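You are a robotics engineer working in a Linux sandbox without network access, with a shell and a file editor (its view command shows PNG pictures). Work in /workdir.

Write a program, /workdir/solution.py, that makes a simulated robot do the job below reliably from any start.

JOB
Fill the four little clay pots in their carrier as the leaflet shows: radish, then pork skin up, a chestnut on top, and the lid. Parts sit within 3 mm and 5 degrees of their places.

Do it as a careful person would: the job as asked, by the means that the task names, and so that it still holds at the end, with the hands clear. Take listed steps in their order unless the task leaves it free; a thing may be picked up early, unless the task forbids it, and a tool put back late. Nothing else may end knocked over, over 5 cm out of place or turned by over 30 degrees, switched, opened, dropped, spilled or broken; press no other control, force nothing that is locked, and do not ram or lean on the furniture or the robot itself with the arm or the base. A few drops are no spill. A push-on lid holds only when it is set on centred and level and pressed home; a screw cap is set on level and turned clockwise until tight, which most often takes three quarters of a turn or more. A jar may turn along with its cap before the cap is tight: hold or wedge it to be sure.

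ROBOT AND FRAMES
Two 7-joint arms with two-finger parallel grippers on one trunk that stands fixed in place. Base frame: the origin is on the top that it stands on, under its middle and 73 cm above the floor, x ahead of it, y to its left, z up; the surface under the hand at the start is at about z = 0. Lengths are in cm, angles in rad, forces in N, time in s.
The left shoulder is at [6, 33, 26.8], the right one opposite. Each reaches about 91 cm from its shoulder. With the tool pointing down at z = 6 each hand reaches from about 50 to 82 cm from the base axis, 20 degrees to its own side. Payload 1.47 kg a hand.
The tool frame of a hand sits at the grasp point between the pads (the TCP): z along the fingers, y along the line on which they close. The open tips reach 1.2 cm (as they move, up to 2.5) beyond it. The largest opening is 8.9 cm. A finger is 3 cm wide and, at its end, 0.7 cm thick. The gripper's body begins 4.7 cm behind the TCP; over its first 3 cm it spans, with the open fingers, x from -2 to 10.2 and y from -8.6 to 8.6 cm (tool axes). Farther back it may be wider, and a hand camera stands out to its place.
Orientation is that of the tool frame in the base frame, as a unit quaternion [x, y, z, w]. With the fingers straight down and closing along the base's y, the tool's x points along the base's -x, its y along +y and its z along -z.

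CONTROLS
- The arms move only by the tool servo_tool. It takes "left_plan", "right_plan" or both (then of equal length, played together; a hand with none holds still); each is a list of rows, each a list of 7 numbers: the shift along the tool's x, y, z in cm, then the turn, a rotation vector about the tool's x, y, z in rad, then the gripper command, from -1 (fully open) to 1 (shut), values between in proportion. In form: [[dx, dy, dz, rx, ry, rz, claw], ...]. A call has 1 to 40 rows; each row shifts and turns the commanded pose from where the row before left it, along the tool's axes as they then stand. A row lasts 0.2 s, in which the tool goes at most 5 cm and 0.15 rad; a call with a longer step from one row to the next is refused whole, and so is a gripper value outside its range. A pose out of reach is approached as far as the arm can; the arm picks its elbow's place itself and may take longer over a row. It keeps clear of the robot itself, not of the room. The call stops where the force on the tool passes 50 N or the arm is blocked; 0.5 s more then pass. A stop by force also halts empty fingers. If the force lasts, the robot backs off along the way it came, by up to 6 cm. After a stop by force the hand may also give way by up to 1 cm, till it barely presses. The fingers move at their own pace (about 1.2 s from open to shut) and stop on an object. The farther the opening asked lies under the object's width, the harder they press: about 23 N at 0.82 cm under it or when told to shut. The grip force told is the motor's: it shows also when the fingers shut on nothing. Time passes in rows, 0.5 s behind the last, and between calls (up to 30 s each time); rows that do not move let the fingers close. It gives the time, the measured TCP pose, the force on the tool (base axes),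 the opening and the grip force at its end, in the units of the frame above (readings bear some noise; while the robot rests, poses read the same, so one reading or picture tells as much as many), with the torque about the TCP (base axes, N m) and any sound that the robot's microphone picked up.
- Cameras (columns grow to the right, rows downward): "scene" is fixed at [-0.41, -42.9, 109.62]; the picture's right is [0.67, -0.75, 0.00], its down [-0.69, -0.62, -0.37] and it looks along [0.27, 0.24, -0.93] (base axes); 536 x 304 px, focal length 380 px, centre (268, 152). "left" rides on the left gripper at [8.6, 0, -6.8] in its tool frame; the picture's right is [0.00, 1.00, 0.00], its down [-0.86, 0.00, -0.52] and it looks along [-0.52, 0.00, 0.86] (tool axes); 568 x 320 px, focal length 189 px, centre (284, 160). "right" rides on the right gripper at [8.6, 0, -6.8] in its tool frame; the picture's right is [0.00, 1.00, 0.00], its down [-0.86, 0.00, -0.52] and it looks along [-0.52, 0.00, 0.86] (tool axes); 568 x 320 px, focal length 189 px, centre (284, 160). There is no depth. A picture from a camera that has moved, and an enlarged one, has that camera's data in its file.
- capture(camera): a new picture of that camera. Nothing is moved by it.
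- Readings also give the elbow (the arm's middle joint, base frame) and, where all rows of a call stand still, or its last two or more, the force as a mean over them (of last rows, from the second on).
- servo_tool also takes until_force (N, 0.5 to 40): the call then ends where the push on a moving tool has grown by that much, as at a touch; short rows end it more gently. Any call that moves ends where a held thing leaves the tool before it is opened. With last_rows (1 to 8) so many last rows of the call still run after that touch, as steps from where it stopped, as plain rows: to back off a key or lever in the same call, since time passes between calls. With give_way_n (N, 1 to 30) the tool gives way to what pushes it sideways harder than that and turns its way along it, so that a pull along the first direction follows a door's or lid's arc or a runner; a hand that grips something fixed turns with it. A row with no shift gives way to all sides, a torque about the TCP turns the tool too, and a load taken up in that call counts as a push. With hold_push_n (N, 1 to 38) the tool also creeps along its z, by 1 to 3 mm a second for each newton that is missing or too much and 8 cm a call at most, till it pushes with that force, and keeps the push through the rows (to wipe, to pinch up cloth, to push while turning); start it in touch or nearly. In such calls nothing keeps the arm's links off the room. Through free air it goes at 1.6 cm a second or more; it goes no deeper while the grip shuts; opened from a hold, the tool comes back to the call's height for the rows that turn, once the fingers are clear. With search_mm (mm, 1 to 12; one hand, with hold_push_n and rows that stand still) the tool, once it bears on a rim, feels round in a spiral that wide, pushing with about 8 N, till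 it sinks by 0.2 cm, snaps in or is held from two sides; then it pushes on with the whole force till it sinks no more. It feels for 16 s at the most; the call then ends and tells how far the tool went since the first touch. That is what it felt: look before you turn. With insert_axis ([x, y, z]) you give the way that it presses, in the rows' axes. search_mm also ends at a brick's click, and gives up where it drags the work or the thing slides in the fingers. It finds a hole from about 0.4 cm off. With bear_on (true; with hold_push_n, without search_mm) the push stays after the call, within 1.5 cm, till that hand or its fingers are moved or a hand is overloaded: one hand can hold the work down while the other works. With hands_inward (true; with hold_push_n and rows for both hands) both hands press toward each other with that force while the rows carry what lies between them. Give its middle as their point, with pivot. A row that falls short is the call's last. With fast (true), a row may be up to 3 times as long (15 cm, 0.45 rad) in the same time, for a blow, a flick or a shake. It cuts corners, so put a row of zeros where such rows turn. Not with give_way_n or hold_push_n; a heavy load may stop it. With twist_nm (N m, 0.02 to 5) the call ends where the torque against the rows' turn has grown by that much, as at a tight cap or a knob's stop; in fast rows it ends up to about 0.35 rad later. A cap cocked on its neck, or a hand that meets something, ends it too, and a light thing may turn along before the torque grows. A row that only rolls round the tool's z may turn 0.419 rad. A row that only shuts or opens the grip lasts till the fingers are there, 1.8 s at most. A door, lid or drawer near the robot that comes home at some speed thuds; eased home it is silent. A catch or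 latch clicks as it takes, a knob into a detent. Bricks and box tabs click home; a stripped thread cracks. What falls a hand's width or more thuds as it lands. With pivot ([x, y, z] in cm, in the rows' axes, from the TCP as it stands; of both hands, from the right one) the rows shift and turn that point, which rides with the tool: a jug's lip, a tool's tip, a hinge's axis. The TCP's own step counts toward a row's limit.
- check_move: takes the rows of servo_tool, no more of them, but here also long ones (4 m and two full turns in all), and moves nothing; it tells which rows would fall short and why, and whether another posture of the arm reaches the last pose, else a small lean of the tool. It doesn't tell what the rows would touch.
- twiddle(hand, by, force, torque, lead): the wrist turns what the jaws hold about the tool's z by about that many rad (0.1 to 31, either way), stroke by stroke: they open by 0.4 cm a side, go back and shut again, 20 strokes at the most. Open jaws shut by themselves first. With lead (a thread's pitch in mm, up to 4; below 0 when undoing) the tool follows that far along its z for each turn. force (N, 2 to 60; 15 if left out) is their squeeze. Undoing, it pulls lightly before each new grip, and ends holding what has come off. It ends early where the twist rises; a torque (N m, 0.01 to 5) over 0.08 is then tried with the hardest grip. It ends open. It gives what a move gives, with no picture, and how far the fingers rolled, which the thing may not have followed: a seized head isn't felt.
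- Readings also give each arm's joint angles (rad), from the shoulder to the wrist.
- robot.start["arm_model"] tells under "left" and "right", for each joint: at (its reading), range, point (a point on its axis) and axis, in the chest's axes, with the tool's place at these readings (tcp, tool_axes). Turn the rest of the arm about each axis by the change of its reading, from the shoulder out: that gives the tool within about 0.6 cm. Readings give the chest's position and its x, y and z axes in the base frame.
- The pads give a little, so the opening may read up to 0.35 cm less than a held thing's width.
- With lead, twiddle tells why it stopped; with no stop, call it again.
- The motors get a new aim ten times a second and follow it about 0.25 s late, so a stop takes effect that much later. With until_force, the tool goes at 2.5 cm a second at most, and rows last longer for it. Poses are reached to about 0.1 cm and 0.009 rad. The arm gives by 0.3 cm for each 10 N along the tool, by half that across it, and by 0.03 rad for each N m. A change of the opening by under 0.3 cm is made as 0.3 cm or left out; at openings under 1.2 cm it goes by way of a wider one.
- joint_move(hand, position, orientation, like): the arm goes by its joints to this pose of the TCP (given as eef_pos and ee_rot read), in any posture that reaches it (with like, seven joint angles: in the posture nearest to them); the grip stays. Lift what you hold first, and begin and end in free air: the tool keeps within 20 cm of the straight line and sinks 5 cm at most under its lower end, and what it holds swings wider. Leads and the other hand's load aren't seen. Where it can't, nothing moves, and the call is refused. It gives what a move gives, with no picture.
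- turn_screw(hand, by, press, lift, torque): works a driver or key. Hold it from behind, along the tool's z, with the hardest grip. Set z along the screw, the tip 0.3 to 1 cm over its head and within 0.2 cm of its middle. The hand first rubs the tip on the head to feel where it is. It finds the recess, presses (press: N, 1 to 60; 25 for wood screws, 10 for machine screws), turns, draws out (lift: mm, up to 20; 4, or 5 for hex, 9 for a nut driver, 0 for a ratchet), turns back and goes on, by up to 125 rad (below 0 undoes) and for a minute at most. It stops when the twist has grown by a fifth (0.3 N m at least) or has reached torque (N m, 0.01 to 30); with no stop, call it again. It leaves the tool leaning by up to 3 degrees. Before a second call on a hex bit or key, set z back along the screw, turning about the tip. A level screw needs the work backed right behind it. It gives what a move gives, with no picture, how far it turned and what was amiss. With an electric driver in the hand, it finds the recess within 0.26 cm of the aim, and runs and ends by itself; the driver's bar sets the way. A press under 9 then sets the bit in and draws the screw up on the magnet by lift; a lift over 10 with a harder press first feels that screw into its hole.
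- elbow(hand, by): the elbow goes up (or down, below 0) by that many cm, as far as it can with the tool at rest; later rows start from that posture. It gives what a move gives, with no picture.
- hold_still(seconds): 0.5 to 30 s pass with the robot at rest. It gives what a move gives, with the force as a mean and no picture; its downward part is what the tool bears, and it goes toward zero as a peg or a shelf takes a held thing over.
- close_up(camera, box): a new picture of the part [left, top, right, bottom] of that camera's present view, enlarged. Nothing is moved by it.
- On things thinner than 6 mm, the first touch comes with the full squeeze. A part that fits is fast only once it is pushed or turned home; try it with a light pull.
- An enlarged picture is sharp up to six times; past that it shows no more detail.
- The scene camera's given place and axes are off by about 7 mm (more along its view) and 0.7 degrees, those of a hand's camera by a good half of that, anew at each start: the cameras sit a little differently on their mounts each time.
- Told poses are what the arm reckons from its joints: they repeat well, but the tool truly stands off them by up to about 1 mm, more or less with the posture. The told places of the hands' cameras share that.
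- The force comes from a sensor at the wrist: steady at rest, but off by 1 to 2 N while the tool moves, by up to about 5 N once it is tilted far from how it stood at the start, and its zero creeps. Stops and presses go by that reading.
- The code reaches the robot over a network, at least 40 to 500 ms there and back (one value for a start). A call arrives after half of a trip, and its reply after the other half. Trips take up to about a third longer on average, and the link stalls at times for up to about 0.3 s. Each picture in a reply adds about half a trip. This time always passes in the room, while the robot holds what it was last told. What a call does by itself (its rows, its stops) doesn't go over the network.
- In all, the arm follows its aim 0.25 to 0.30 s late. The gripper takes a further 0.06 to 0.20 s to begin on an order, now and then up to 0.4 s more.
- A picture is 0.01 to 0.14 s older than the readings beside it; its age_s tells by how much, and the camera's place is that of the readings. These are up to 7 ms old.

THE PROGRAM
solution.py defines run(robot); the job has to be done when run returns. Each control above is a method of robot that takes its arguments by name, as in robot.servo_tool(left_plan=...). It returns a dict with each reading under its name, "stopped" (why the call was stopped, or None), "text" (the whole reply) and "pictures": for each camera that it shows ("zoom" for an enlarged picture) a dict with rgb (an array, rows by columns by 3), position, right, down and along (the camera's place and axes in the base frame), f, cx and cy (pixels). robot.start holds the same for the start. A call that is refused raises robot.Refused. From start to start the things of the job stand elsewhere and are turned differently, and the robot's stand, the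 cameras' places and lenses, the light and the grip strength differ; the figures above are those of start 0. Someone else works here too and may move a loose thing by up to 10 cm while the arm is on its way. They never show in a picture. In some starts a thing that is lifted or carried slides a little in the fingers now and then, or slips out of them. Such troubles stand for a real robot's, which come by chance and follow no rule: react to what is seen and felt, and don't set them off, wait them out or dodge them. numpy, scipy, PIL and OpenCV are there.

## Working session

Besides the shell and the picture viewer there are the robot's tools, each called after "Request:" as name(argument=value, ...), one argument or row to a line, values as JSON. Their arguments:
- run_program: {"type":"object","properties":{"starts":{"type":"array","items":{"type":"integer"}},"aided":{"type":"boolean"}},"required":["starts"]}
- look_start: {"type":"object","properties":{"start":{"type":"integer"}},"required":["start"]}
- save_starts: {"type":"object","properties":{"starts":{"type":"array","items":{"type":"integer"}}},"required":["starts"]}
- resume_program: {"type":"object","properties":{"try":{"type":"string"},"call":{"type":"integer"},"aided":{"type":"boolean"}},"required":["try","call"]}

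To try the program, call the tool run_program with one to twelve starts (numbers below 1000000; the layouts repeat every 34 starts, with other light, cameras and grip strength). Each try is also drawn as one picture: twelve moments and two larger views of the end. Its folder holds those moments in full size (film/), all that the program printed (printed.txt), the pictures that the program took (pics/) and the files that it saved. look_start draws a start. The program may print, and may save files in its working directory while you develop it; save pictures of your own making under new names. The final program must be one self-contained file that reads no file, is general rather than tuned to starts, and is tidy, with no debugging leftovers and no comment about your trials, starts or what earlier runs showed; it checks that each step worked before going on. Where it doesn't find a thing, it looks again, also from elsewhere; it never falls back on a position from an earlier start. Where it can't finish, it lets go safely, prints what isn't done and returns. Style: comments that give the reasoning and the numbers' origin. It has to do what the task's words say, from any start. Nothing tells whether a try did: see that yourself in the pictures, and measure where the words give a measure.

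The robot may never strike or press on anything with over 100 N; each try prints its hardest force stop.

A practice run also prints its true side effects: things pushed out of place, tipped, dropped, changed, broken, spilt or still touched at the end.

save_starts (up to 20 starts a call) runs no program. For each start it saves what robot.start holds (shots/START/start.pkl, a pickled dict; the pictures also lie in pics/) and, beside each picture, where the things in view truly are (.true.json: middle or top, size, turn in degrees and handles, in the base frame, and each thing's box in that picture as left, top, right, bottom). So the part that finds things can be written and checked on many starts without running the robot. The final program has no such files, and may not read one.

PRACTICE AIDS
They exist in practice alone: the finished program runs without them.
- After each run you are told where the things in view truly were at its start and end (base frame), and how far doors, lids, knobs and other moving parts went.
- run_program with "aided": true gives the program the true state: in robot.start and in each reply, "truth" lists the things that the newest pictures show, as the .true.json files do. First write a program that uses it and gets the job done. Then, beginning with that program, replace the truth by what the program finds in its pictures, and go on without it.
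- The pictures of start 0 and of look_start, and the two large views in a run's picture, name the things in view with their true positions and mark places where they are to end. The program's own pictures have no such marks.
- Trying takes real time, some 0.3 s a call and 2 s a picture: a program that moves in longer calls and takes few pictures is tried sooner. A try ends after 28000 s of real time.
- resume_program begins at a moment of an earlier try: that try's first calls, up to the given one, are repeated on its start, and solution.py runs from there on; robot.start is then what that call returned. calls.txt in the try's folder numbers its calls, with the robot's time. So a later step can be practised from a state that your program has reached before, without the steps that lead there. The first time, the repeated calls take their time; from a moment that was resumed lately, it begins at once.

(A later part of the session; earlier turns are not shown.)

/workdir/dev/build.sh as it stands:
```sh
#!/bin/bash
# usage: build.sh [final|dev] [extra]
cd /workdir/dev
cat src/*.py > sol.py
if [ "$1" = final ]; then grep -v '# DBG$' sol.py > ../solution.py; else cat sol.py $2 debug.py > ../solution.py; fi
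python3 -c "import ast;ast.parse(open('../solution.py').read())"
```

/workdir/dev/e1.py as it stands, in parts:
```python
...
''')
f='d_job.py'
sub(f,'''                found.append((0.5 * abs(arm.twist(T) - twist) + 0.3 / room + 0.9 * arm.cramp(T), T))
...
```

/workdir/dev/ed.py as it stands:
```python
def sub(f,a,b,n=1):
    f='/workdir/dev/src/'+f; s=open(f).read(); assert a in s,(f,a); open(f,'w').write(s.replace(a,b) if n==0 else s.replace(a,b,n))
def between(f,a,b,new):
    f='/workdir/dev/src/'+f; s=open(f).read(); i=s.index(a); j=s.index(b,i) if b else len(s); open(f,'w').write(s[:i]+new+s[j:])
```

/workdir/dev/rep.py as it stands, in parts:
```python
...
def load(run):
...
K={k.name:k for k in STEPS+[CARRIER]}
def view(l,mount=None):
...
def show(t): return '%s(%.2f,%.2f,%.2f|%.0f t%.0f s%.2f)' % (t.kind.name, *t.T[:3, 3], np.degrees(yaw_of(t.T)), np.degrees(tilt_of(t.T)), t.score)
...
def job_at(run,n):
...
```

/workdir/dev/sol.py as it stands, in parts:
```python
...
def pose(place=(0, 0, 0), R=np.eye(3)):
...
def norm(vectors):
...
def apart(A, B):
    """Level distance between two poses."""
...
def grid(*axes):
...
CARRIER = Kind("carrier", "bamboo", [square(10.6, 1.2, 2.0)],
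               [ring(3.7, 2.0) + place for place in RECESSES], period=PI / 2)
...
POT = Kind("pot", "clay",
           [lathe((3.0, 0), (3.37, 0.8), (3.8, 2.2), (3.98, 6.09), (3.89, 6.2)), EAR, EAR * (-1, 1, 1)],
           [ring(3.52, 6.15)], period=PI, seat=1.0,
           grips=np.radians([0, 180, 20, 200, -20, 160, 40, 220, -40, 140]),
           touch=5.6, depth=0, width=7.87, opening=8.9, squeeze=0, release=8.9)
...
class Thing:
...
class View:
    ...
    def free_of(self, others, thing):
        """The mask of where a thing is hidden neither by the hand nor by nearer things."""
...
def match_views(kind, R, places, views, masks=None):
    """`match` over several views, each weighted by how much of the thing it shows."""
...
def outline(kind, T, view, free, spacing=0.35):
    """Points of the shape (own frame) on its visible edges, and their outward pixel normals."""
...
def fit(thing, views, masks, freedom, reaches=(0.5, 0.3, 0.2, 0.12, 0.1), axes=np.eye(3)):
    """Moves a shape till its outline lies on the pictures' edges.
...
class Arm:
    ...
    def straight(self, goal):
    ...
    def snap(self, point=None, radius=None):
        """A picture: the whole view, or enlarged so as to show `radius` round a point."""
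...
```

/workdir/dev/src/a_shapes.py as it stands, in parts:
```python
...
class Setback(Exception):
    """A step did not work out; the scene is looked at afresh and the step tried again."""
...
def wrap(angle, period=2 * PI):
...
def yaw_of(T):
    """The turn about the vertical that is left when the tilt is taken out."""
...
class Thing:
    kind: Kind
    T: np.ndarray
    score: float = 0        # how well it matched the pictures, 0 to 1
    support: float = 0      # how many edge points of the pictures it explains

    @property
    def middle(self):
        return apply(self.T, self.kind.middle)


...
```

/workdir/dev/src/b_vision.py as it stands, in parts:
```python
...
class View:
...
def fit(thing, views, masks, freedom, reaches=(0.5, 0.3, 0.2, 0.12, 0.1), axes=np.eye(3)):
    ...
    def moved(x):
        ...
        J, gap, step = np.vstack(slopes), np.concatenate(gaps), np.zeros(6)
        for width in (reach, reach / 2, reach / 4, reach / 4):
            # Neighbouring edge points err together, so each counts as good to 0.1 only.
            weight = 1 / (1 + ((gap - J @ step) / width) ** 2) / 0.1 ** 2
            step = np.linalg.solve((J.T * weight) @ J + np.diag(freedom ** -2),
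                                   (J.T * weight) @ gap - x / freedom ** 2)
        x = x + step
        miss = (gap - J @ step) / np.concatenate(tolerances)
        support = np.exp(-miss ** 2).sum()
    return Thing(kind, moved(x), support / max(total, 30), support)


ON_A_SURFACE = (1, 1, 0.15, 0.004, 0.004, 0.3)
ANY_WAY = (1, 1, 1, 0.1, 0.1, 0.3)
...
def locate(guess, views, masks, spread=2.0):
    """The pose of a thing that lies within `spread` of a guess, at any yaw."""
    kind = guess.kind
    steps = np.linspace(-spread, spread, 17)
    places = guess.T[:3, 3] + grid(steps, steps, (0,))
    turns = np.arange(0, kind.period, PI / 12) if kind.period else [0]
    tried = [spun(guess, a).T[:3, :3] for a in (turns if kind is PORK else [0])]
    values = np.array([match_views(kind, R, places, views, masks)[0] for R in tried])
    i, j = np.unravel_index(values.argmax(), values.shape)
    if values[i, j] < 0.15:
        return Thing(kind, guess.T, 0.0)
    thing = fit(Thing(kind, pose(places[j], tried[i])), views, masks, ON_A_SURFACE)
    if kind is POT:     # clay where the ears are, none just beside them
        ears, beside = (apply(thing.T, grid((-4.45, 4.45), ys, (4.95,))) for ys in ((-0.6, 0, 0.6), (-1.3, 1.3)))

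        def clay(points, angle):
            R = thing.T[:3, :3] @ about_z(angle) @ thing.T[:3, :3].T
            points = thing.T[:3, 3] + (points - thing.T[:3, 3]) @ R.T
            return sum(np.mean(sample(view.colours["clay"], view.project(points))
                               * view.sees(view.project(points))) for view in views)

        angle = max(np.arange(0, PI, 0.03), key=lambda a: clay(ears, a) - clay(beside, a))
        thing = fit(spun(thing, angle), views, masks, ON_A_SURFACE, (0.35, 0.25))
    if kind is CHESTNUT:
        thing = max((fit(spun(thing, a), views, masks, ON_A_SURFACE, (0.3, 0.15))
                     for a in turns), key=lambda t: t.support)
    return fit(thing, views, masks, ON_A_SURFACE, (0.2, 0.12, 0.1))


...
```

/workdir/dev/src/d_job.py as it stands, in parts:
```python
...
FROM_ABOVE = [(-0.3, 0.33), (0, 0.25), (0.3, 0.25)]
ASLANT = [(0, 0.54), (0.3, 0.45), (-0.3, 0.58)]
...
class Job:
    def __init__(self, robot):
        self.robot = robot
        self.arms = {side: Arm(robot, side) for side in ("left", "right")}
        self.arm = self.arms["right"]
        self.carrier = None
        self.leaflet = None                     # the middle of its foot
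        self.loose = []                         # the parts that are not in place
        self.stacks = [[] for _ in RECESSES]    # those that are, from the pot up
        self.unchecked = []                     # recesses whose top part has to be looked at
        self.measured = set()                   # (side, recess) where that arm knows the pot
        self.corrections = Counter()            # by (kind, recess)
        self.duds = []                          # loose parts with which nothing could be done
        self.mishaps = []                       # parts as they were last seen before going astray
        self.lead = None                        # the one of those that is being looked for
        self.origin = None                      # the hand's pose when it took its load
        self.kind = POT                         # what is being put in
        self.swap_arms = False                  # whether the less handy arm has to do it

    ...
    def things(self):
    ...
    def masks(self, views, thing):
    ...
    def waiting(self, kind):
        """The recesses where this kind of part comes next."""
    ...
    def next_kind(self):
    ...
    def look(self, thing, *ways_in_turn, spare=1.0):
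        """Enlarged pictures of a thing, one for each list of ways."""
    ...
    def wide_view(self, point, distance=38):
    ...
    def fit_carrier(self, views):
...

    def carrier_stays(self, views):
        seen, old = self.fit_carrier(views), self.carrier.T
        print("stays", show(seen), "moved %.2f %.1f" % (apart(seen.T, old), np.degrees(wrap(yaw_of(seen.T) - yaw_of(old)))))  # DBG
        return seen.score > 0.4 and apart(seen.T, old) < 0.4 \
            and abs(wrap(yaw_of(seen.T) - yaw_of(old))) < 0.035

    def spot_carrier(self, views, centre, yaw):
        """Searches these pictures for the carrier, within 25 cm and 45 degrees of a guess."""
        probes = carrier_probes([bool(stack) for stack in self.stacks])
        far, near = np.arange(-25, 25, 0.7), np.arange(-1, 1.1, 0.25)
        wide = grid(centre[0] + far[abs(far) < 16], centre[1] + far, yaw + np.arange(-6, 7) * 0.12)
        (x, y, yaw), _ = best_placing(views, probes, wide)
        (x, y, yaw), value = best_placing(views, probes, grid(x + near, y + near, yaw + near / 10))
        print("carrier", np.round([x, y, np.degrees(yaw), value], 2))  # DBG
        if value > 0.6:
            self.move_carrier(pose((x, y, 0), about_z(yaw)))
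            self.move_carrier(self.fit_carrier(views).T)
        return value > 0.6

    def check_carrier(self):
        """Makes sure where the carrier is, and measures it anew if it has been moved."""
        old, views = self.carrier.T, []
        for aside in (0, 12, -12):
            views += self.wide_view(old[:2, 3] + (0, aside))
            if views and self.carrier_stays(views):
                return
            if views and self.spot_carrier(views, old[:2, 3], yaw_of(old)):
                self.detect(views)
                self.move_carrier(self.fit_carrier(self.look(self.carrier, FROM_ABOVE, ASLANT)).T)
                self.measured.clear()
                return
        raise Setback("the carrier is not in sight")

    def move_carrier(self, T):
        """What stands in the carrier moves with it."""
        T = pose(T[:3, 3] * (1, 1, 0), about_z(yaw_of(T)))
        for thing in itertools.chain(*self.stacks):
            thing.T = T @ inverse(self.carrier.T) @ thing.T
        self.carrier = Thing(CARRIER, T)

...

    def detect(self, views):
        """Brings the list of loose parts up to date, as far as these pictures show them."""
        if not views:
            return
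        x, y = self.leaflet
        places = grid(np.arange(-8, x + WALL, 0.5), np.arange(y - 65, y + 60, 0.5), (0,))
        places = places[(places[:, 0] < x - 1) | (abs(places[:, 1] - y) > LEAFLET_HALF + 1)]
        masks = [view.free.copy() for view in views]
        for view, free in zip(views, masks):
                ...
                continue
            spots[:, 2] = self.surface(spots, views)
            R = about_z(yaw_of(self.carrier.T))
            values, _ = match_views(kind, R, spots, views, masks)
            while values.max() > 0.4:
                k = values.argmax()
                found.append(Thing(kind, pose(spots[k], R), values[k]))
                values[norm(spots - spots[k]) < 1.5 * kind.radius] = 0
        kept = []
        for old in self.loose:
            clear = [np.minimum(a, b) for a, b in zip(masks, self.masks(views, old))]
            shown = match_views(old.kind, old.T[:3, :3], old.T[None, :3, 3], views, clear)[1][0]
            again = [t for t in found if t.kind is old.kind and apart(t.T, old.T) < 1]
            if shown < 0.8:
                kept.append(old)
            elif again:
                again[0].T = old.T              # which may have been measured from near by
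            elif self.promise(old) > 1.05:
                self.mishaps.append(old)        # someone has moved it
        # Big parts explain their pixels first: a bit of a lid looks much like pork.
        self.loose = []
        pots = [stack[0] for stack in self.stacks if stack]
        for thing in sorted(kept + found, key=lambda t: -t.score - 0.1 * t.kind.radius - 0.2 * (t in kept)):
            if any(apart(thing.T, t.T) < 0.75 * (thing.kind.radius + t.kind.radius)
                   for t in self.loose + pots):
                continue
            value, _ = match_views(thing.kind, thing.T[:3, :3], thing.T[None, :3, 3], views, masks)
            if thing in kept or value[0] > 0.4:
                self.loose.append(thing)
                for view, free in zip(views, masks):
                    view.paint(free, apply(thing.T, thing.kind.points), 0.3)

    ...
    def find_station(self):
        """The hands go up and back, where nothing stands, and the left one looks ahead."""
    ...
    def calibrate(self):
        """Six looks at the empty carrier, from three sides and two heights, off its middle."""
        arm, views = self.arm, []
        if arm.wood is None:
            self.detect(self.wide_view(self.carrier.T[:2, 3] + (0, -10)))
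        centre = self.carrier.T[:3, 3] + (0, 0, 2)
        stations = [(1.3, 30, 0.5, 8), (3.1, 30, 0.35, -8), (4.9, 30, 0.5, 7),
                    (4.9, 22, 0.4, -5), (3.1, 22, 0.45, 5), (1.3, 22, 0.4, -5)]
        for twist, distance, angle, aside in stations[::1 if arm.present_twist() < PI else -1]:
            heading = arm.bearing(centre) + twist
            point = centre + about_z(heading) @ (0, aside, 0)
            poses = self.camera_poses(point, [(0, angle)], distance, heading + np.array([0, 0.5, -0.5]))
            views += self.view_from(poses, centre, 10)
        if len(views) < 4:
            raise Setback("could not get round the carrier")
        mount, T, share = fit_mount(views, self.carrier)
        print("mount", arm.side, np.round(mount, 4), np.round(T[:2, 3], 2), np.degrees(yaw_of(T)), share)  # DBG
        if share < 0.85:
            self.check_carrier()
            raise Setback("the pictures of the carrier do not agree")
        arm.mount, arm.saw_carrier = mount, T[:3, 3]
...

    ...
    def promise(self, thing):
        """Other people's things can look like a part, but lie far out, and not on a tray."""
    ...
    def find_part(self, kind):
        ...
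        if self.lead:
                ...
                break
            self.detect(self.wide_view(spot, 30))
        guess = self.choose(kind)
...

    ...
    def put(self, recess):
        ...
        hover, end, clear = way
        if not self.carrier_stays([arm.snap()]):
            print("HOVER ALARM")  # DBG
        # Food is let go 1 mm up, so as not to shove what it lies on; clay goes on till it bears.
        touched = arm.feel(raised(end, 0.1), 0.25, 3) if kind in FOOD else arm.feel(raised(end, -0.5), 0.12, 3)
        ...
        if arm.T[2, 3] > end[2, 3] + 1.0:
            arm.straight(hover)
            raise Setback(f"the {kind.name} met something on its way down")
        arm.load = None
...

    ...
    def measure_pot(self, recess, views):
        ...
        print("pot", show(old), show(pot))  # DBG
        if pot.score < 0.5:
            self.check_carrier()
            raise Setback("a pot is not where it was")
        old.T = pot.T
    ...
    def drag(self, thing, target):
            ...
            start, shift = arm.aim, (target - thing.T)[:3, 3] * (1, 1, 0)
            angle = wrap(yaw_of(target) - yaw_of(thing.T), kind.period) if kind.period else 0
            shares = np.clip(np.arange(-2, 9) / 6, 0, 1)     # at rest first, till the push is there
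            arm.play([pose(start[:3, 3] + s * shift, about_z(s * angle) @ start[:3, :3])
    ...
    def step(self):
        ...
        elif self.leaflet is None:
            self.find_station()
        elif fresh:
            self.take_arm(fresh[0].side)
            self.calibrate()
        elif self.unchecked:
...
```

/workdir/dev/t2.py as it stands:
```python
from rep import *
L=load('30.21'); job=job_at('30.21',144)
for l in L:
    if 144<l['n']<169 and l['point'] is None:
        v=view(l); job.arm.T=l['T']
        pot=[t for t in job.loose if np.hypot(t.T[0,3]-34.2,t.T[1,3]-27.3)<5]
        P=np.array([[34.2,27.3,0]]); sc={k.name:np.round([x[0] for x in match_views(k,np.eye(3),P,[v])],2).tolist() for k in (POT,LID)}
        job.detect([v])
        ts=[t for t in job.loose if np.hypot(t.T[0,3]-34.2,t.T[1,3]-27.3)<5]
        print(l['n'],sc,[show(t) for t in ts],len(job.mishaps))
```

View /workdir/dev/img/t.png

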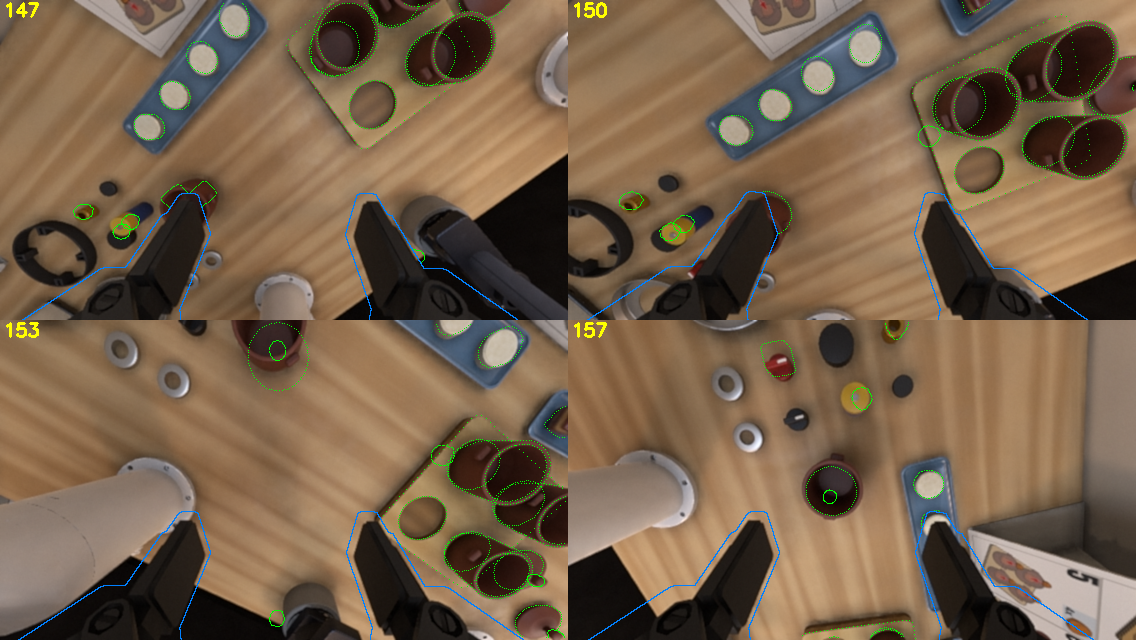

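```bash
cd /workdir/dev; cat > e2.py <<'E'
from ed import *
f='d_job.py'
between(f,'        kept = []\n','            if any(apart(thing.T, t.T) < 0.75','''        kept, steps = [], (-0.7, 0, 0.7)
        for old in self.loose:
            clear = [np.minimum(a, b) for a, b in zip(masks, self.masks(views, old))]
            near = old.T[:3, 3] + grid(steps, steps, (0,))
            values, shown = match_views(old.kind, old.T[:3, :3], near, views, clear)
            if shown.min() < 0.8:
                kept.append(old)
            elif values.max() > 0.4:
                old.score = (old.score + values.max()) / 2
                kept.append(old)
            elif self.promise(old) > 1.05:
                self.mishaps.append(old)        # someone has moved it

        def rank(thing):
            """Big parts explain their pixels first: a bit of a lid looks much like pork."""
            return thing.score + 0.1 * thing.kind.radius + 0.15 * (thing in kept) \\
                + 0.25 * (thing.kind is wanted)

        self.loose = []
        pots = [stack[0] for stack in self.stacks if stack]
        for thing in sorted(kept + found, key=rank, reverse=True):
''')
sub(f,'def detect(self, views):','def detect(self, views, wanted=None):')
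sub(f,'            self.detect(self.wide_view(spot, 30))','            self.detect(self.wide_view(spot, 30), kind)')
E
PYTHONPATH=. python3 e2.py; cat src/*.py > sol.py; python3 t2.py
cat > t3.py <<'E'
# replay detect over whole runs; compare the list with the truth
from rep import *
import sys
from multiprocessing import Pool
def one(st):
    run='30.%d'%st; L=load(run); out=[]
    job=job_at(run,62); job.mishaps=[]; S=pickle.load(open(glob.glob('/workdir/runs/030_start%d'%st)[0]+'/states.pkl','rb'))
    for l in L:
        if l['n']<62 or l['point'] is not None or l['load']: continue
        ref=job_at(run,l['n'])
        # drop from the list what was picked meanwhile
        logged=things(l); n0=sum(l['stacks'])+1
        job.carrier=ref.carrier; job.stacks=ref.stacks
        for t in list(job.loose):
            if not any(apart(t.T,u.T)<2.5 for u in logged[n0:]) and t.score>0.7 and getattr(t,'was',0): job.loose.remove(t)
        m=len(job.mishaps); job.detect([view(l)])
        for t in job.loose: t.was=any(apart(t.T,u.T)<2.5 for u in logged[n0:])
        k=ref.next_kind()
        if k is None: continue
        good=[t for t in job.loose if t.kind is k and job.promise(t)>0.8]
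        if len(good)!=len(ref.waiting(k)) or len(job.mishaps)>m: out.append('%d %s %d/%d %s'%(l['n'],k.name,len(good),len(ref.waiting(k)),[show(t)[:-12] for t in job.mishaps[m:]]))
    return st,out
for st,out in Pool(4).map(one,range(15,24)):
    print(st); print('\n'.join('   '+o for o in out[:12]))
E
nproc; time python3 t3.py
```

```text
147 {'pot': [0.78, 0.71], 'lid': [0.29, 0.79]} ['pot(34.00,27.17,0.00|-95 t0 s0.83)'] 10
150 {'pot': [0.43, 0.46], 'lid': [0.14, 0.46]} ['pot(34.00,27.17,0.00|-95 t0 s0.83)'] 10
153 {'pot': [0.62, 0.46], 'lid': [0.44, 0.71]} ['pot(34.00,27.17,0.00|-95 t0 s0.83)'] 10
157 {'pot': [0.81, 1.0], 'lid': [0.44, 1.0]} ['pot(34.00,27.17,0.00|-95 t0 s0.77)'] 10
160 {'pot': [0.0, 0.0], 'lid': [0.0, 0.0]} ['pot(34.00,27.17,0.00|-95 t0 s0.77)'] 10
163 {'pot': [0.0, 0.0], 'lid': [0.0, 0.0]} ['pot(34.00,27.17,0.00|-95 t0 s0.77)'] 10
166 {'pot': [0.0, 0.0], 'lid': [0.0, 0.0]} ['pot(34.00,27.17,0.00|-95 t0 s0.77)'] 10
2
15
   67 pot 4/4 ['radish(48.50,7.85,0.48|-']
   93 pot 2/3 []
   137 pot 2/2 ['lid(18.50,3.35,0.00|-']
   602 lid 6/4 []
   629 lid 5/3 []
   656 lid 4/2 []
   684 lid 3/1 []
16
   437 chestnut 3/4 []
17
   76 pot 3/4 []
   79 pot 3/4 []
   105 pot 2/3 []
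   131 pot 2/2 ['lid(37.50,-3.97,0.00|-']
18
   62 pot 3/4 []
   93 pot 3/3 ['pot(28.50,-0.68,0.00|-']
   343 pork 4/4 ['chestnut(42.00,-59.68,0.48|-', 'chestnut(36.00,-60.18,0.48|-']
   372 pork 3/3 ['chestnut(30.00,-60.68,0.48|-']
   458 chestnut 3/4 []
   486 chestnut 3/3 ['chestnut(35.50,-60.68,0.48|-']
   672 lid 3/3 ['lid(34.00,-39.18,0.00|-']
19
   67 pot 3/4 ['lid(34.00,14.36,0.00|-']
   93 pot 2/3 ['pot(34.50,8.36,0.00|-']
20
   95 pot 4/3 []
   121 pot 2/2 ['pot(22.00,-0.66,0.00|-']
   211 radish 3/4 []
   214 radish 3/4 []
   569 lid 3/3 ['lid(22.00,-39.16,0.00|-']
   596 lid 2/2 ['lid(34.00,-45.16,0.00|-']
21

22
   246 radish 1/1 ['lid(58.00,29.41,0.00|-']
   509 lid 5/4 []
   537 lid 4/3 []
   564 lid 3/2 []
   593 lid 2/1 []
23
   93 pot 3/3 ['pot(33.00,8.93,0.00|-']
real	0m18.416s
user	0m30.067s
sys	0m1.349s
```

```bash
cd /workdir/dev; cat tr.py; cat > t4.py <<'E'
from rep import *
for run in sorted(glob.glob('/workdir/runs/0[23]*_start*')):
    try: L=pickle.load(open(run+'/log.pkl','rb'))
    except Exception: continue
    last={}; out=[]
    for l in L:
        for t in (l.get('truth') or []):
            n=t.get('name'); p=t.get('middle') or t.get('top') or t.get('position')
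            if p is None: continue
            p=np.array(p,float)
            if n in last and np.hypot(*(p-last[n][1])[:2])>1.0 and abs(p[2]-last[n][1][2])<0.15: out.append((n,last[n][0],l['n'],last[n][1].tolist(),p.tolist()))
            last[n]=(l['n'],p)
    if out: print(run.split('/')[-1],out[:4])
E
python3 - <<'E'
import pickle
L=pickle.load(open('/workdir/runs/030_start15/log.pkl','rb')); print(L[0]['truth'][:2])
E
python3 t4.py | cut -c1-400
```

```text
# truth of job parts at each picture where it changed
import sys; sys.path.insert(0,'/workdir/dev')
from rep import *
L=load(sys.argv[1]); lo=int(sys.argv[2]) if len(sys.argv)>2 else 0; hi=int(sys.argv[3]) if len(sys.argv)>3 else 1e9
seen=set()
N={'little clay pot':'pot','radish round':'radish','braised pork square':'pork','glazed chestnut':'nut','little clay lid':'lid','bamboo carrier':'carrier'}
for l in L:
    out=[]
    for x in l['truth'] or []:
        key=(x['name'],tuple(x['centre']),x['yaw'],x['tilt'])
        if key not in seen and (x['name'] in N or 'dish' in x['name'] or 'tray' in x['name']):
            seen.add(key); out.append('%s(%g,%g,%g|%g t%g)'%(N.get(x['name'],x['name']),*x['centre'],x['yaw'],x['tilt']))
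    if out and lo<=l['n']<=hi: print(l['n'],'*' if l['load'] else '',*out)
[{'name': 'bamboo carrier', 'centre': [29.7, -21.0, 1.0], 'size': [21.2, 21.2, 2.0], 'yaw': -88.0, 'tilt': 0, 'foot_top_z': [0.0, 2.0]}, {'name': 'little clay pot', 'centre': [19.7, 0.6, 3.1], 'size': [9.4, 7.9, 6.2], 'yaw': 11.0, 'tilt': 0, 'foot_top_z': [0.0, 6.2]}]
```

```bash
cd /workdir/dev; cat > t4.py <<'E'
# things (any) that turned up at a new resting place without having been held
from rep import *
for run in sorted(glob.glob('/workdir/runs/0[23]*_start*')):
    try: L=pickle.load(open(run+'/log.pkl','rb'))
    except Exception: continue
    if not L or not L[0].get('truth'): continue
    seen={}; out=[]; car=None
    for l in L:
        for t in (l.get('truth') or []):
            p=np.array(t['centre']); n=t['name']
            if n=='bamboo carrier':
                if car is not None and np.hypot(*(p-car)[:2])>0.25: out.append(('CARRIER',l['n'],car.tolist(),p.tolist()))
                car=p
            if not any(w in n for w in ('clay','radish','pork','chestnut','dish','tray')): continue
            if any(np.linalg.norm(p-q)<1.0 for q in seen.get(n,[])): continue
            seen.setdefault(n,[]).append(p)
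            incar=car is not None and np.abs(p-car)[:2].max()<10
            if not incar and not l['load'] and len([q for q in seen[n] if not (car is not None and np.abs(q-car)[:2].max()<10) and q[2]<3.3])>(4 if 'dish' not in n and 'tray' not in n else 3): out.append((n[-8:],l['n'],p.tolist(),t['tilt']))
    if out: print(run.split('/')[-1],out[:4])
E
python3 t4.py | cut -c1-300
```

```text
022_start10 [('sh round', 36, [48.0, -8.3, 1.3], 0)]
022_start5 [('sh round', 36, [43.0, -3.3, 1.3], 0), ('CARRIER', 141, [23.8, -14.5, 1.0], [22.4, -20.3, 1.0])]
022_start6 [('CARRIER', 81, [32.3, -20.0, 1.0], [31.3, -24.0, 1.0])]
022_start8 [('CARRIER', 83, [31.8, -18.7, 1.0], [30.5, -23.8, 1.0])]
030_start16 [('clay pot', 137, [22.9, 4.0, 3.1], 0)]
030_start19 [('sh round', 226, [48.4, 12.0, 1.3], 0)]
```

```bash
cd /workdir; for s in 5 6 8; do echo == $s; grep -v "^   pic" runs/022_start$s/log.txt | sed -n 4,16p | cut -c1-150; python3 dev/tr.py 22.$s 60 145 | cut -c1-200 | head -12; done; sed -n 78,84p runs/022_start6/calls.txt | cut -c1-200
```

```text
== 5
mount right [-0.0096  0.0329 -0.9581  0.01    0.0053  0.0058] [ 23.7  -14.53] -83.99138883991412 0.986648865153538
== pot 62 82.3
examine pot(31.00,3.61,0.00|-84 t0 s0.80) pot(31.15,3.60,0.03|1 t0 s0.85)
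gripped pot 7.89 27.4 at [31.09  3.56  5.59]
held pot shift [ 0.11  0.03 -0.16] turn [ 0.2  0.6 -0.1] score 0.70
held pot shift [0.06 0.01 0.07] turn [-0.1  0.3  0. ] score 0.76
touch True [-0.05 -0.01  0.05]
SETBACK 86 the left arm did not get there (None)
== pot 86 121.6
examine pot(16.50,6.11,0.00|-84 t0 s0.70) pot(16.19,6.21,0.05|-14 t0 s0.88)
gripped pot 7.89 27.1 at [16.2   6.21  5.61]
held pot shift [ 0.11  0.02 -0.12] turn [ 0.   0.7 -0.1] score 0.71
held pot shift [0.11 0.02 0.01] turn [-0.   0.3  0.1] score 0.76
82 * pot(19.1,-20.2,5.7|-84 t0)
90  pot(19,-20.2,4.1|-84 t0)
101  pot(16.2,6.2,3.1|-14 t0)
104 * pot(29.4,-19.2,5.8|-84 t0)
111  pot(29.5,-19.2,4.1|-84 t0)
141 * carrier(22.4,-20.3,1|-66 t0) pot(29.3,-22.9,4.1|-66 t0) lid(21.2,-36.8,1.9|-76 t0) pot(19,-20.2,6|-85 t15) pot(19.8,-28,4.8|-75 t17)
== 6
mount right [ 0.1185  0.3112 -0.8637  0.0079  0.0025  0.006 ] [ 32.26 -20.06] -89.94933660046486 0.9648074369189907
== pot 61 80.1
examine pot(36.00,0.16,0.00|-90 t0 s0.75) pot(35.99,-0.07,0.06|-8 t0 s0.83)
gripped pot 7.89 26.9 at [35.99 -0.    5.57]
held pot shift [ 0.07  0.04 -0.17] turn [ 0.1  0.7 -0.1] score 0.65
held pot shift [-0.14 -0.    0.03] turn [-0.  -1.2 -0.2] score 0.47
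touch True [-0.01 -0.01  1.63]
placed pot(27.15,-24.85,1.09|-77 t2 s0.28) off [-0.41  0.08  0.09] yaw 13.0
== pot 91 120.0
carrier [ 31.01 -23.86 -88.52   1.2 ]
examine pot(25.50,-18.84,1.00|-86 t0 s0.83) pot(25.62,-19.01,1.08|-84 t0 s0.84)
gripped pot 7.83 27.4 at [ 25.63 -19.06   6.58]
held pot shift [ 0.13  0.01 -0.14] turn [0.2 0.9 0.5] score 0.73
78  pot(36.1,0,3.1|-8 t0)
81 * carrier(31.3,-24,1|-86 t0) lid(20,-38.3,1.9|-109 t0) pot(27.2,-22.6,6|-96 t70) lid(32.1,-38.6,1.9|-75 t0)
88  pot(25.8,-19,4.1|-84 t0)
105  pot(25.7,-19.1,4.1|-84 t0)
108 * pot(36.8,-29,5.8|-86 t0)
115  pot(36.8,-29,4.1|-86 t0)
133  pot(22.5,15.4,3.1|136 t0)
136 * pot(36.1,-18.5,5.7|94 t0)
143  pot(36,-18.5,4.1|94 t0)
== 8
mount right [ 0.259   0.1851  0.4448  0.0012 -0.0034  0.0107] [ 31.76 -18.78] -88.7190573960136 0.990358126721763
== pot 61 92.3
examine pot(37.00,-0.81,0.00|-89 t0 s0.86) pot(37.07,-0.85,0.06|-11 t0 s0.88)
gripped pot 7.88 23.0 at [37.09 -0.93  5.62]
held pot shift [ 0.05  0.02 -0.13] turn [-0.1  0.4  0.1] score 0.78
slip at [34.8 -7.1  6.3] 2.0 4.5 20 [ 26.7 -24.1   8.3] time_s: 126.3 left_eef_pos: [34.81, -7.16, 8.81] left_ee_rot: [0.956, -0.292, 0.003, -0.008] l
SETBACK 80 the pot slipped out of the fingers
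== pot 80 126.3
carrier [ 30.51 -23.98 -90.15   2.01]
examine pot(17.00,-9.31,0.00|-90 t0 s0.43) pot(17.00,-9.31,0.00|-90 t0 s0.00)
SETBACK 90 the pot is not where it seemed to be
== pot 90 137.9
examine pot(29.50,-6.81,0.00|-90 t0 s0.83) pot(29.80,-7.09,0.09|-36 t0 s0.88)
83  carrier(30.5,-23.8,1|-90 t0) pot(24.1,-10,20.4|-32 t10) lid(38,-38.3,1.9|-85 t0)
87  pot(24.3,1.3,3.1|-15 t0) pot(29.7,-7,3.1|-36 t0)
107 * pot(35.8,-28.9,5.8|-90 t0)
114  pot(35.8,-28.9,4.1|-90 t0)
134 * pot(25.4,-29,5.7|-90 t0)
141  pot(25.4,-29,4.1|-90 t0)
78 106.6 s close_up
79 107.2 s check_move
80 112.0 s servo_tool
81 112.0 s close_up
82 113.1 s servo_tool
83 114.3 s servo_tool
84 115.5 s servo_tool
```

```bash
cd /workdir/dev; cat > t5.py <<'E'
from rep import *
from multiprocessing import Pool
def evid(ts,v,load,shift):
    ts=[Thing(t.kind,pose(shift)@t.T) for t in ts]; sup=tot=0; out=[]
    for t in ts:
        if t.kind not in (CARRIER,POT): continue
        m=v.free_of(ts+[load],t)
        f=fit(t,[v],[m],(0.1,0.1,0.05,0.004,0.004,0.01),(0.3,0.15))
        n=len(outline(t.kind,t.T,v,m)[0])
        out.append((f.support,n))
    return out
def one(st):
    L=load('30.%d'%st); rows=[]; rng=np.random.default_rng(st)
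    for l in L:
        if l['load'] and l['point'] is None:
            v=view(l); ts=things(l)[:1+sum(l['stacks'])]; ld=Thing(K[l['load'][0]],l['T']@l['load'][1])
            r=[evid(ts,v,ld,np.zeros(3))]
            for d in (1,3,7):
                a=rng.uniform(0,6.28); r.append(evid(ts,v,ld,d*np.array([np.cos(a),np.sin(a),0])))
            rows.append((st,l['n'],ld.kind.name,r))
    return rows
rows=sum(Pool(2).map(one,range(15,25)),[]); pickle.dump(rows,open('hov.pkl','wb'))
for j,name in enumerate(('true',1,3,7)):
    s=np.array([sum(a for a,b in r[3][j])/max(sum(b for a,b in r[3][j]),1) for r in rows]); n=np.array([sum(b for a,b in r[3][j]) for r in rows])
    print(name,len(s),np.round(np.percentile(s,(0,2,10,50,90,98,100)),2),np.percentile(n,(0,2,10,50)))
for r in sorted(rows,key=lambda r:sum(a for a,b in r[3][0])/max(sum(b for a,b in r[3][0]),1))[:8]: print(r[:3],[(round(a),b) for a,b in r[3][0]])
E
time python3 t5.py
```

```text
true 190 [0.59 0.65 0.68 0.76 0.83 0.88 0.9 ] [173.   177.56 198.4  453.5 ]
1 190 [0.18 0.21 0.23 0.28 0.34 0.39 0.55] [131.   159.34 198.9  455.  ]
3 190 [0.16 0.17 0.2  0.25 0.31 0.35 0.37] [115.   130.46 220.   437.5 ]
7 190 [0.07 0.16 0.19 0.24 0.29 0.33 0.45] [ 81.   116.56 199.7  411.  ]
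(20, 638, 'lid') [(45, 56), (37, 71), (31, 53), (0, 3), (0, 7)]
(20, 175, 'pot') [(50, 68), (42, 84), (14, 28), (36, 57)]
(20, 583, 'lid') [(32, 51), (46, 61), (4, 20), (38, 60), (45, 71)]
(20, 357, 'pork') [(42, 65), (37, 57), (12, 38), (129, 183), (81, 131)]
(19, 638, 'lid') [(16, 20), (32, 54), (37, 72), (30, 40), (18, 19)]
(20, 556, 'lid') [(65, 79), (9, 12), (28, 64), (49, 80), (112, 171)]
(22, 607, 'lid') [(33, 37), (0, 15), (55, 77), (10, 21), (21, 34)]
(15, 671, 'lid') [(73, 91), (64, 99), (69, 121), (12, 21), (0, 0)]
real	0m14.255s
user	0m25.198s
sys	0m0.297s
```

```bash
cd /workdir/dev; sed -e "s/if l\['load'\] and l\['point'\] is None:/if not l['load'] and l['point'] is None and l['n']>62:/" -e "s/ld=Thing(K\[l\['load'\]\[0\]\],l\['T'\]@l\['load'\]\[1\])/ld=ts[0]/" t5.py > t6.py; python3 t6.py
```

```text
true 228 [0.   0.52 0.6  0.77 0.87 0.94 0.95] [  0.   131.84 279.1  546.  ]
1 228 [0.   0.23 0.25 0.3  0.36 0.4  0.54] [  0.  141.3 272.4 551. ]
3 228 [0.   0.17 0.21 0.25 0.3  0.33 0.41] [  0.   128.54 287.5  553.  ]
7 228 [0.   0.14 0.19 0.24 0.29 0.33 0.4 ] [  0.    96.72 213.8  552.5 ]
(16, 143, 'carrier') [(0, 0), (0, 0), (0, 0)]
(18, 162, 'carrier') [(23, 64), (13, 116), (48, 151), (0, 13)]
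(21, 299, 'carrier') [(38, 53), (50, 137), (70, 139), (79, 143), (42, 109)]
(18, 159, 'carrier') [(50, 98), (102, 148), (41, 72), (8, 73)]
(23, 464, 'carrier') [(33, 51), (77, 147), (53, 104), (66, 135), (66, 135)]
(23, 581, 'carrier') [(37, 52), (80, 178), (89, 183), (13, 17), (25, 41)]
(23, 518, 'carrier') [(47, 60), (103, 191), (85, 184), (42, 91), (78, 142)]
(20, 490, 'carrier') [(34, 53), (75, 147), (67, 120), (65, 132), (75, 135)]
```

```bash
cd /workdir; grep -h -A3 "CORRECT" runs/030_start*/log.txt | grep "placed" | cut -c1-110; echo; grep -h "placed radish" runs/030_start*/log.txt | awk '{print $6}' | sort -n | tr '\n' ' '; grep -h "held radish" runs/030_start*/log.txt | cut -c1-60 | head -40 | paste - - 
```

```text
placed pot(34.83,-26.02,1.03|-88 t0 s0.88) shift 0.20 yaw 0.2 CORRECT
placed radish(35.09,-26.06,1.60|-87 t0 s1.00) shift 0.21 yaw 0.0 CORRECT
placed radish(35.09,-26.06,1.60|-86 t0 s1.00) shift 0.19 yaw 0.0 
placed radish(24.05,-16.07,1.60|-88 t0 s1.00) shift 0.25 yaw 0.0 CORRECT
placed radish(24.14,-16.05,1.60|-88 t0 s1.00) shift 0.16 yaw 0.0 
placed chestnut(24.63,-26.36,5.70|-84 t0 s0.94) shift 0.09 yaw 3.6 CORRECT
placed radish(25.69,-26.01,1.60|-88 t0 s1.00) shift 0.21 yaw 0.0 CORRECT
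placed radish(25.75,-26.18,1.60|-90 t0 s1.00) shift 0.16 yaw 0.0 
placed radish(24.90,-24.71,1.60|-90 t0 s1.00) shift 0.30 yaw 0.0 CORRECT
placed radish(24.99,-24.72,1.60|-91 t0 s1.00) shift 0.21 yaw 0.0 CORRECT
placed radish(25.16,-24.76,1.60|-91 t0 s1.00) shift 0.07 yaw 0.0 
placed radish(35.02,-13.99,1.60|-90 t0 s1.00) shift 0.40 yaw 0.0 CORRECT
placed radish(35.31,-14.19,1.60|-91 t0 s1.00) shift 0.12 yaw 0.0 
placed chestnut(35.26,-13.97,5.70|-86 t0 s0.95) shift 0.27 yaw 2.7 CORRECT
placed chestnut(35.34,-13.94,5.70|-89 t0 s0.96) shift 0.21 yaw 0.0 CORRECT
placed chestnut(35.34,-13.95,5.70|-88 t0 s0.94) shift 0.20 yaw 0.6 CORRECT
placed chestnut(25.16,-24.64,5.70|-86 t0 s0.93) shift 0.14 yaw 3.3 CORRECT
placed chestnut(35.77,-24.48,5.70|-86 t0 s0.94) shift 0.15 yaw 3.3 CORRECT
placed radish(36.93,-14.75,1.60|-86 t0 s0.74) shift 0.28 yaw 0.0 CORRECT
placed radish(36.90,-14.73,1.60|-86 t0 s1.00) shift 0.25 yaw 0.0 CORRECT
placed radish(36.89,-14.74,1.60|-85 t0 s1.00) shift 0.23 yaw 0.0 CORRECT
placed radish(36.85,-14.76,1.60|-86 t0 s1.00) shift 0.20 yaw 0.0 CORRECT
placed radish(36.77,-14.74,1.60|-85 t0 s1.00) shift 0.17 yaw 0.0 
placed chestnut(25.96,-14.74,5.70|-88 t0 s0.93) shift 0.13 yaw 3.4 CORRECT
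placed radish(31.10,-4.62,1.60|-94 t0 s1.00) shift 0.30 yaw 0.0 CORRECT
placed radish(31.01,-4.54,1.60|-93 t0 s1.00) shift 0.20 yaw 0.0 CORRECT
placed radish(30.89,-4.53,1.60|-93 t0 s1.00) shift 0.09 yaw 0.0 
placed radish(26.87,-15.12,1.60|-89 t0 s1.00) shift 0.23 yaw 0.0 CORRECT
placed radish(26.94,-15.21,1.60|-89 t0 s1.00) shift 0.13 yaw 0.0 
placed radish(26.86,-4.94,1.60|-89 t0 s1.00) shift 0.21 yaw 0.0 CORRECT
placed radish(26.91,-4.90,1.60|-87 t0 s1.00) shift 0.15 yaw 0.0 
placed radish(37.12,-4.74,1.60|-90 t0 s1.00) shift 0.36 yaw 0.0 CORRECT
placed radish(37.42,-4.89,1.60|-88 t0 s1.00) shift 0.16 yaw 0.0 
placed pot(24.67,-14.64,1.03|-96 t0 s0.77) shift 0.24 yaw 0.6 CORRECT

0.06 0.06 0.07 0.07 0.08 0.08 0.09 0.09 0.10 0.10 0.11 0.11 0.12 0.12 0.12 0.13 0.13 0.13 0.14 0.14 0.14 0.14 0.14 0.14 0.15 0.15 0.15 0.16 0.16 0.16 0.16 0.17 0.17 0.18 0.19 0.19 0.20 0.20 0.21 0.21 0.21 0.21 0.23 0.23 0.25 0.25 0.28 0.30 0.30 0.36 0.40 held radish [-0.05  0.02 -0.  ] score 0.76	held radish [ 0.    0.02 -0.06] score 0.92
held radish [-0.05  0.02 -0.01] score 0.81	held radish [ 0.01  0.01 -0.12] score 0.97
held radish [-0.03 -0.   -0.06] score 0.98	held radish [ 0.02 -0.   -0.04] score 0.96
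held radish [ 0.01  0.   -0.06] score 0.97	held radish [-0.01 -0.01 -0.06] score 0.97
held radish [-0.03  0.01 -0.06] score 0.93	held radish [-0.06  0.01 -0.  ] score 0.87
held radish [-0.05  0.02 -0.02] score 0.84	held radish [-0.01  0.01 -0.06] score 0.93
held radish [-0.05  0.01 -0.  ] score 0.89	held radish [-0.16  0.02  0.09] score 0.72
held radish [-0.1   0.02  0.03] score 0.78	held radish [-0.19  0.02  0.12] score 0.72
held radish [-0.02 -0.   -0.07] score 0.99	held radish [-0.01  0.   -0.09] score 0.99
held radish [-0.09 -0.01 -0.01] score 0.91	held radish [-0.05 -0.01 -0.05] score 0.93
held radish [ 0.   -0.   -0.08] score 0.98	held radish [-0.06 -0.01 -0.  ] score 0.91
held radish [-0.06 -0.01 -0.05] score 0.98	held radish [-0.05 -0.01 -0.08] score 0.97
held radish [-0.05 -0.01 -0.03] score 0.93	held radish [-0.02  0.01 -0.08] score 0.95
held radish [-0.01 -0.   -0.1 ] score 0.97	held radish [-0.03 -0.01 -0.07] score 0.88
held radish [-0.07 -0.02 -0.06] score 0.91	held radish [-0.1  -0.02  0.01] score 0.76
held radish [-0.1  -0.02  0.  ] score 0.84	held radish [-0.05 -0.02 -0.  ] score 0.84
held radish [-0.05 -0.01 -0.02] score 0.90	held radish [-0.17  0.02  0.06] score 0.81
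held radish [-0.11  0.02  0.06] score 0.83	held radish [-0.12  0.01  0.04] score 0.89
held radish [-0.21  0.01  0.13] score 0.79	
```

```bash
cd /workdir/dev; cat > e3.py <<'E'
from ed import *
sub('a_shapes.py','''    support: float = 0      # how many edge points of the pictures it explains
''','''    extent: int = 0         # how many points of its outline were in sight
''')
sub('b_vision.py','''        support = np.exp(-miss ** 2).sum()
    return Thing(kind, moved(x), support / max(total, 30), support)
''','''    extent = max(total, 30)
    return Thing(kind, moved(x), np.exp(-miss ** 2).sum() / extent, extent)
''')
sub('b_vision.py','key=lambda t: t.support)','key=lambda t: t.score * t.extent)')
f='d_job.py'
between(f,'    def carrier_stays(','    def spot_carrier(','''    def carrier_stays(self, views):
        """In place, 0.55 to 0.9 of the outline of carrier and pots lies on edges in the
        pictures; a centimetre or more away, 0.2 to 0.4 of it does."""
        seen = [fit(thing, views, self.masks(views, thing), IN_PLACE, (0.3, 0.15))
                for thing in [self.carrier] + [stack[0] for stack in self.stacks if stack]]
        print("stays %.2f" % (sum(t.score * t.extent for t in seen) / max(sum(t.extent for t in seen), 1)))  # DBG
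        return sum((thing.score - 0.47) * thing.extent for thing in seen) > 0

''')
sub('b_vision.py','ON_A_SURFACE = (','IN_PLACE = (0.1, 0.1, 0.05, 0.004, 0.004, 0.01)\nON_A_SURFACE = (')
between(f,'    def check_carrier(','    def move_carrier(','''    def check_carrier(self):
        """Finds the carrier, wherever it may have been moved to, and measures it anew."""
        old, views = self.carrier.T, []
        for aside in (0, 12, -12):
            views += self.wide_view(old[:2, 3] + (0, aside))
            if not views:
                continue
            if self.carrier_stays(views) or self.spot_carrier(views, old[:2, 3], yaw_of(old)):
                self.detect(views)
                seen = self.fit_carrier(self.look(self.carrier, FROM_ABOVE, ASLANT))
                print("carrier anew", show(seen), "moved %.2f" % apart(seen.T, old))  # DBG
                if apart(seen.T, old) > 0.1 or abs(wrap(yaw_of(seen.T) - yaw_of(old))) > 0.01:
                    self.move_carrier(seen.T)
                    self.measured.clear()
                self.doubt = False
                return
        raise Setback("the carrier is not in sight")

''')
sub(f,'''        self.kind = POT                         # what''','''        self.doubt = False                      # whether the carrier may have been moved
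        self.alarms = set()                     # (kind, recess) for which that was thought before
        self.kind = POT                         # what''')
sub(f,'''        if not self.carrier_stays([arm.snap()]):
            print("HOVER ALARM")  # DBG
''','''        if (kind, recess) not in self.alarms and not self.carrier_stays([arm.snap()]):
            self.alarms.add((kind, recess))
            self.doubt = True
            raise Setback("the carrier is not where it was")
''')
sub(f,'''            arm.straight(hover)
            raise Setback(f"the {kind.name} met''','''            self.doubt = True
            arm.straight(hover)
            raise Setback(f"the {kind.name} met''')
sub(f,'''        if pot.score < 0.5:
            self.check_carrier()
''','''        if pot.score < 0.5:
            self.doubt = True
''')
sub(f,'''        if share < 0.85:
            self.check_carrier()
''','''        if share < 0.85:
            self.doubt = True
''')
sub(f,'''            self.find_station()
        elif fresh:''','''            self.find_station()
        elif self.doubt:
            self.check_carrier()
        elif fresh:''')
sub(f,'''            angle = wrap(yaw_of(target) - yaw_of(thing.T), kind.period) if kind.period else 0
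            shares''','''            shift *= 1 + 0.09 / max(norm(shift), 0.15)      # arm and pads give by about 1 mm
            angle = wrap(yaw_of(target) - yaw_of(thing.T), kind.period) if kind.period else 0
            shares''')
E
PYTHONPATH=. python3 e3.py; ./build.sh dev
```

```text
(no output)
```

```bash
cd /workdir/dev; cat > e3.py <<'E'
from ed import *
f='d_job.py'
between(f,'                if apart(seen.T, old) > 0.1 or','        raise Setback("the carrier is not in sight")','''                moved = apart(seen.T, old) > 0.1 or abs(wrap(yaw_of(seen.T) - yaw_of(old))) > 0.01
                self.move_carrier(seen.T if moved else old)
                self.measured.clear()
                self.doubt = seen.score < 0.4
                if not self.doubt:
                    return
''')
E
PYTHONPATH=. python3 e3.py; ./build.sh dev
```

```text
(no output)
```

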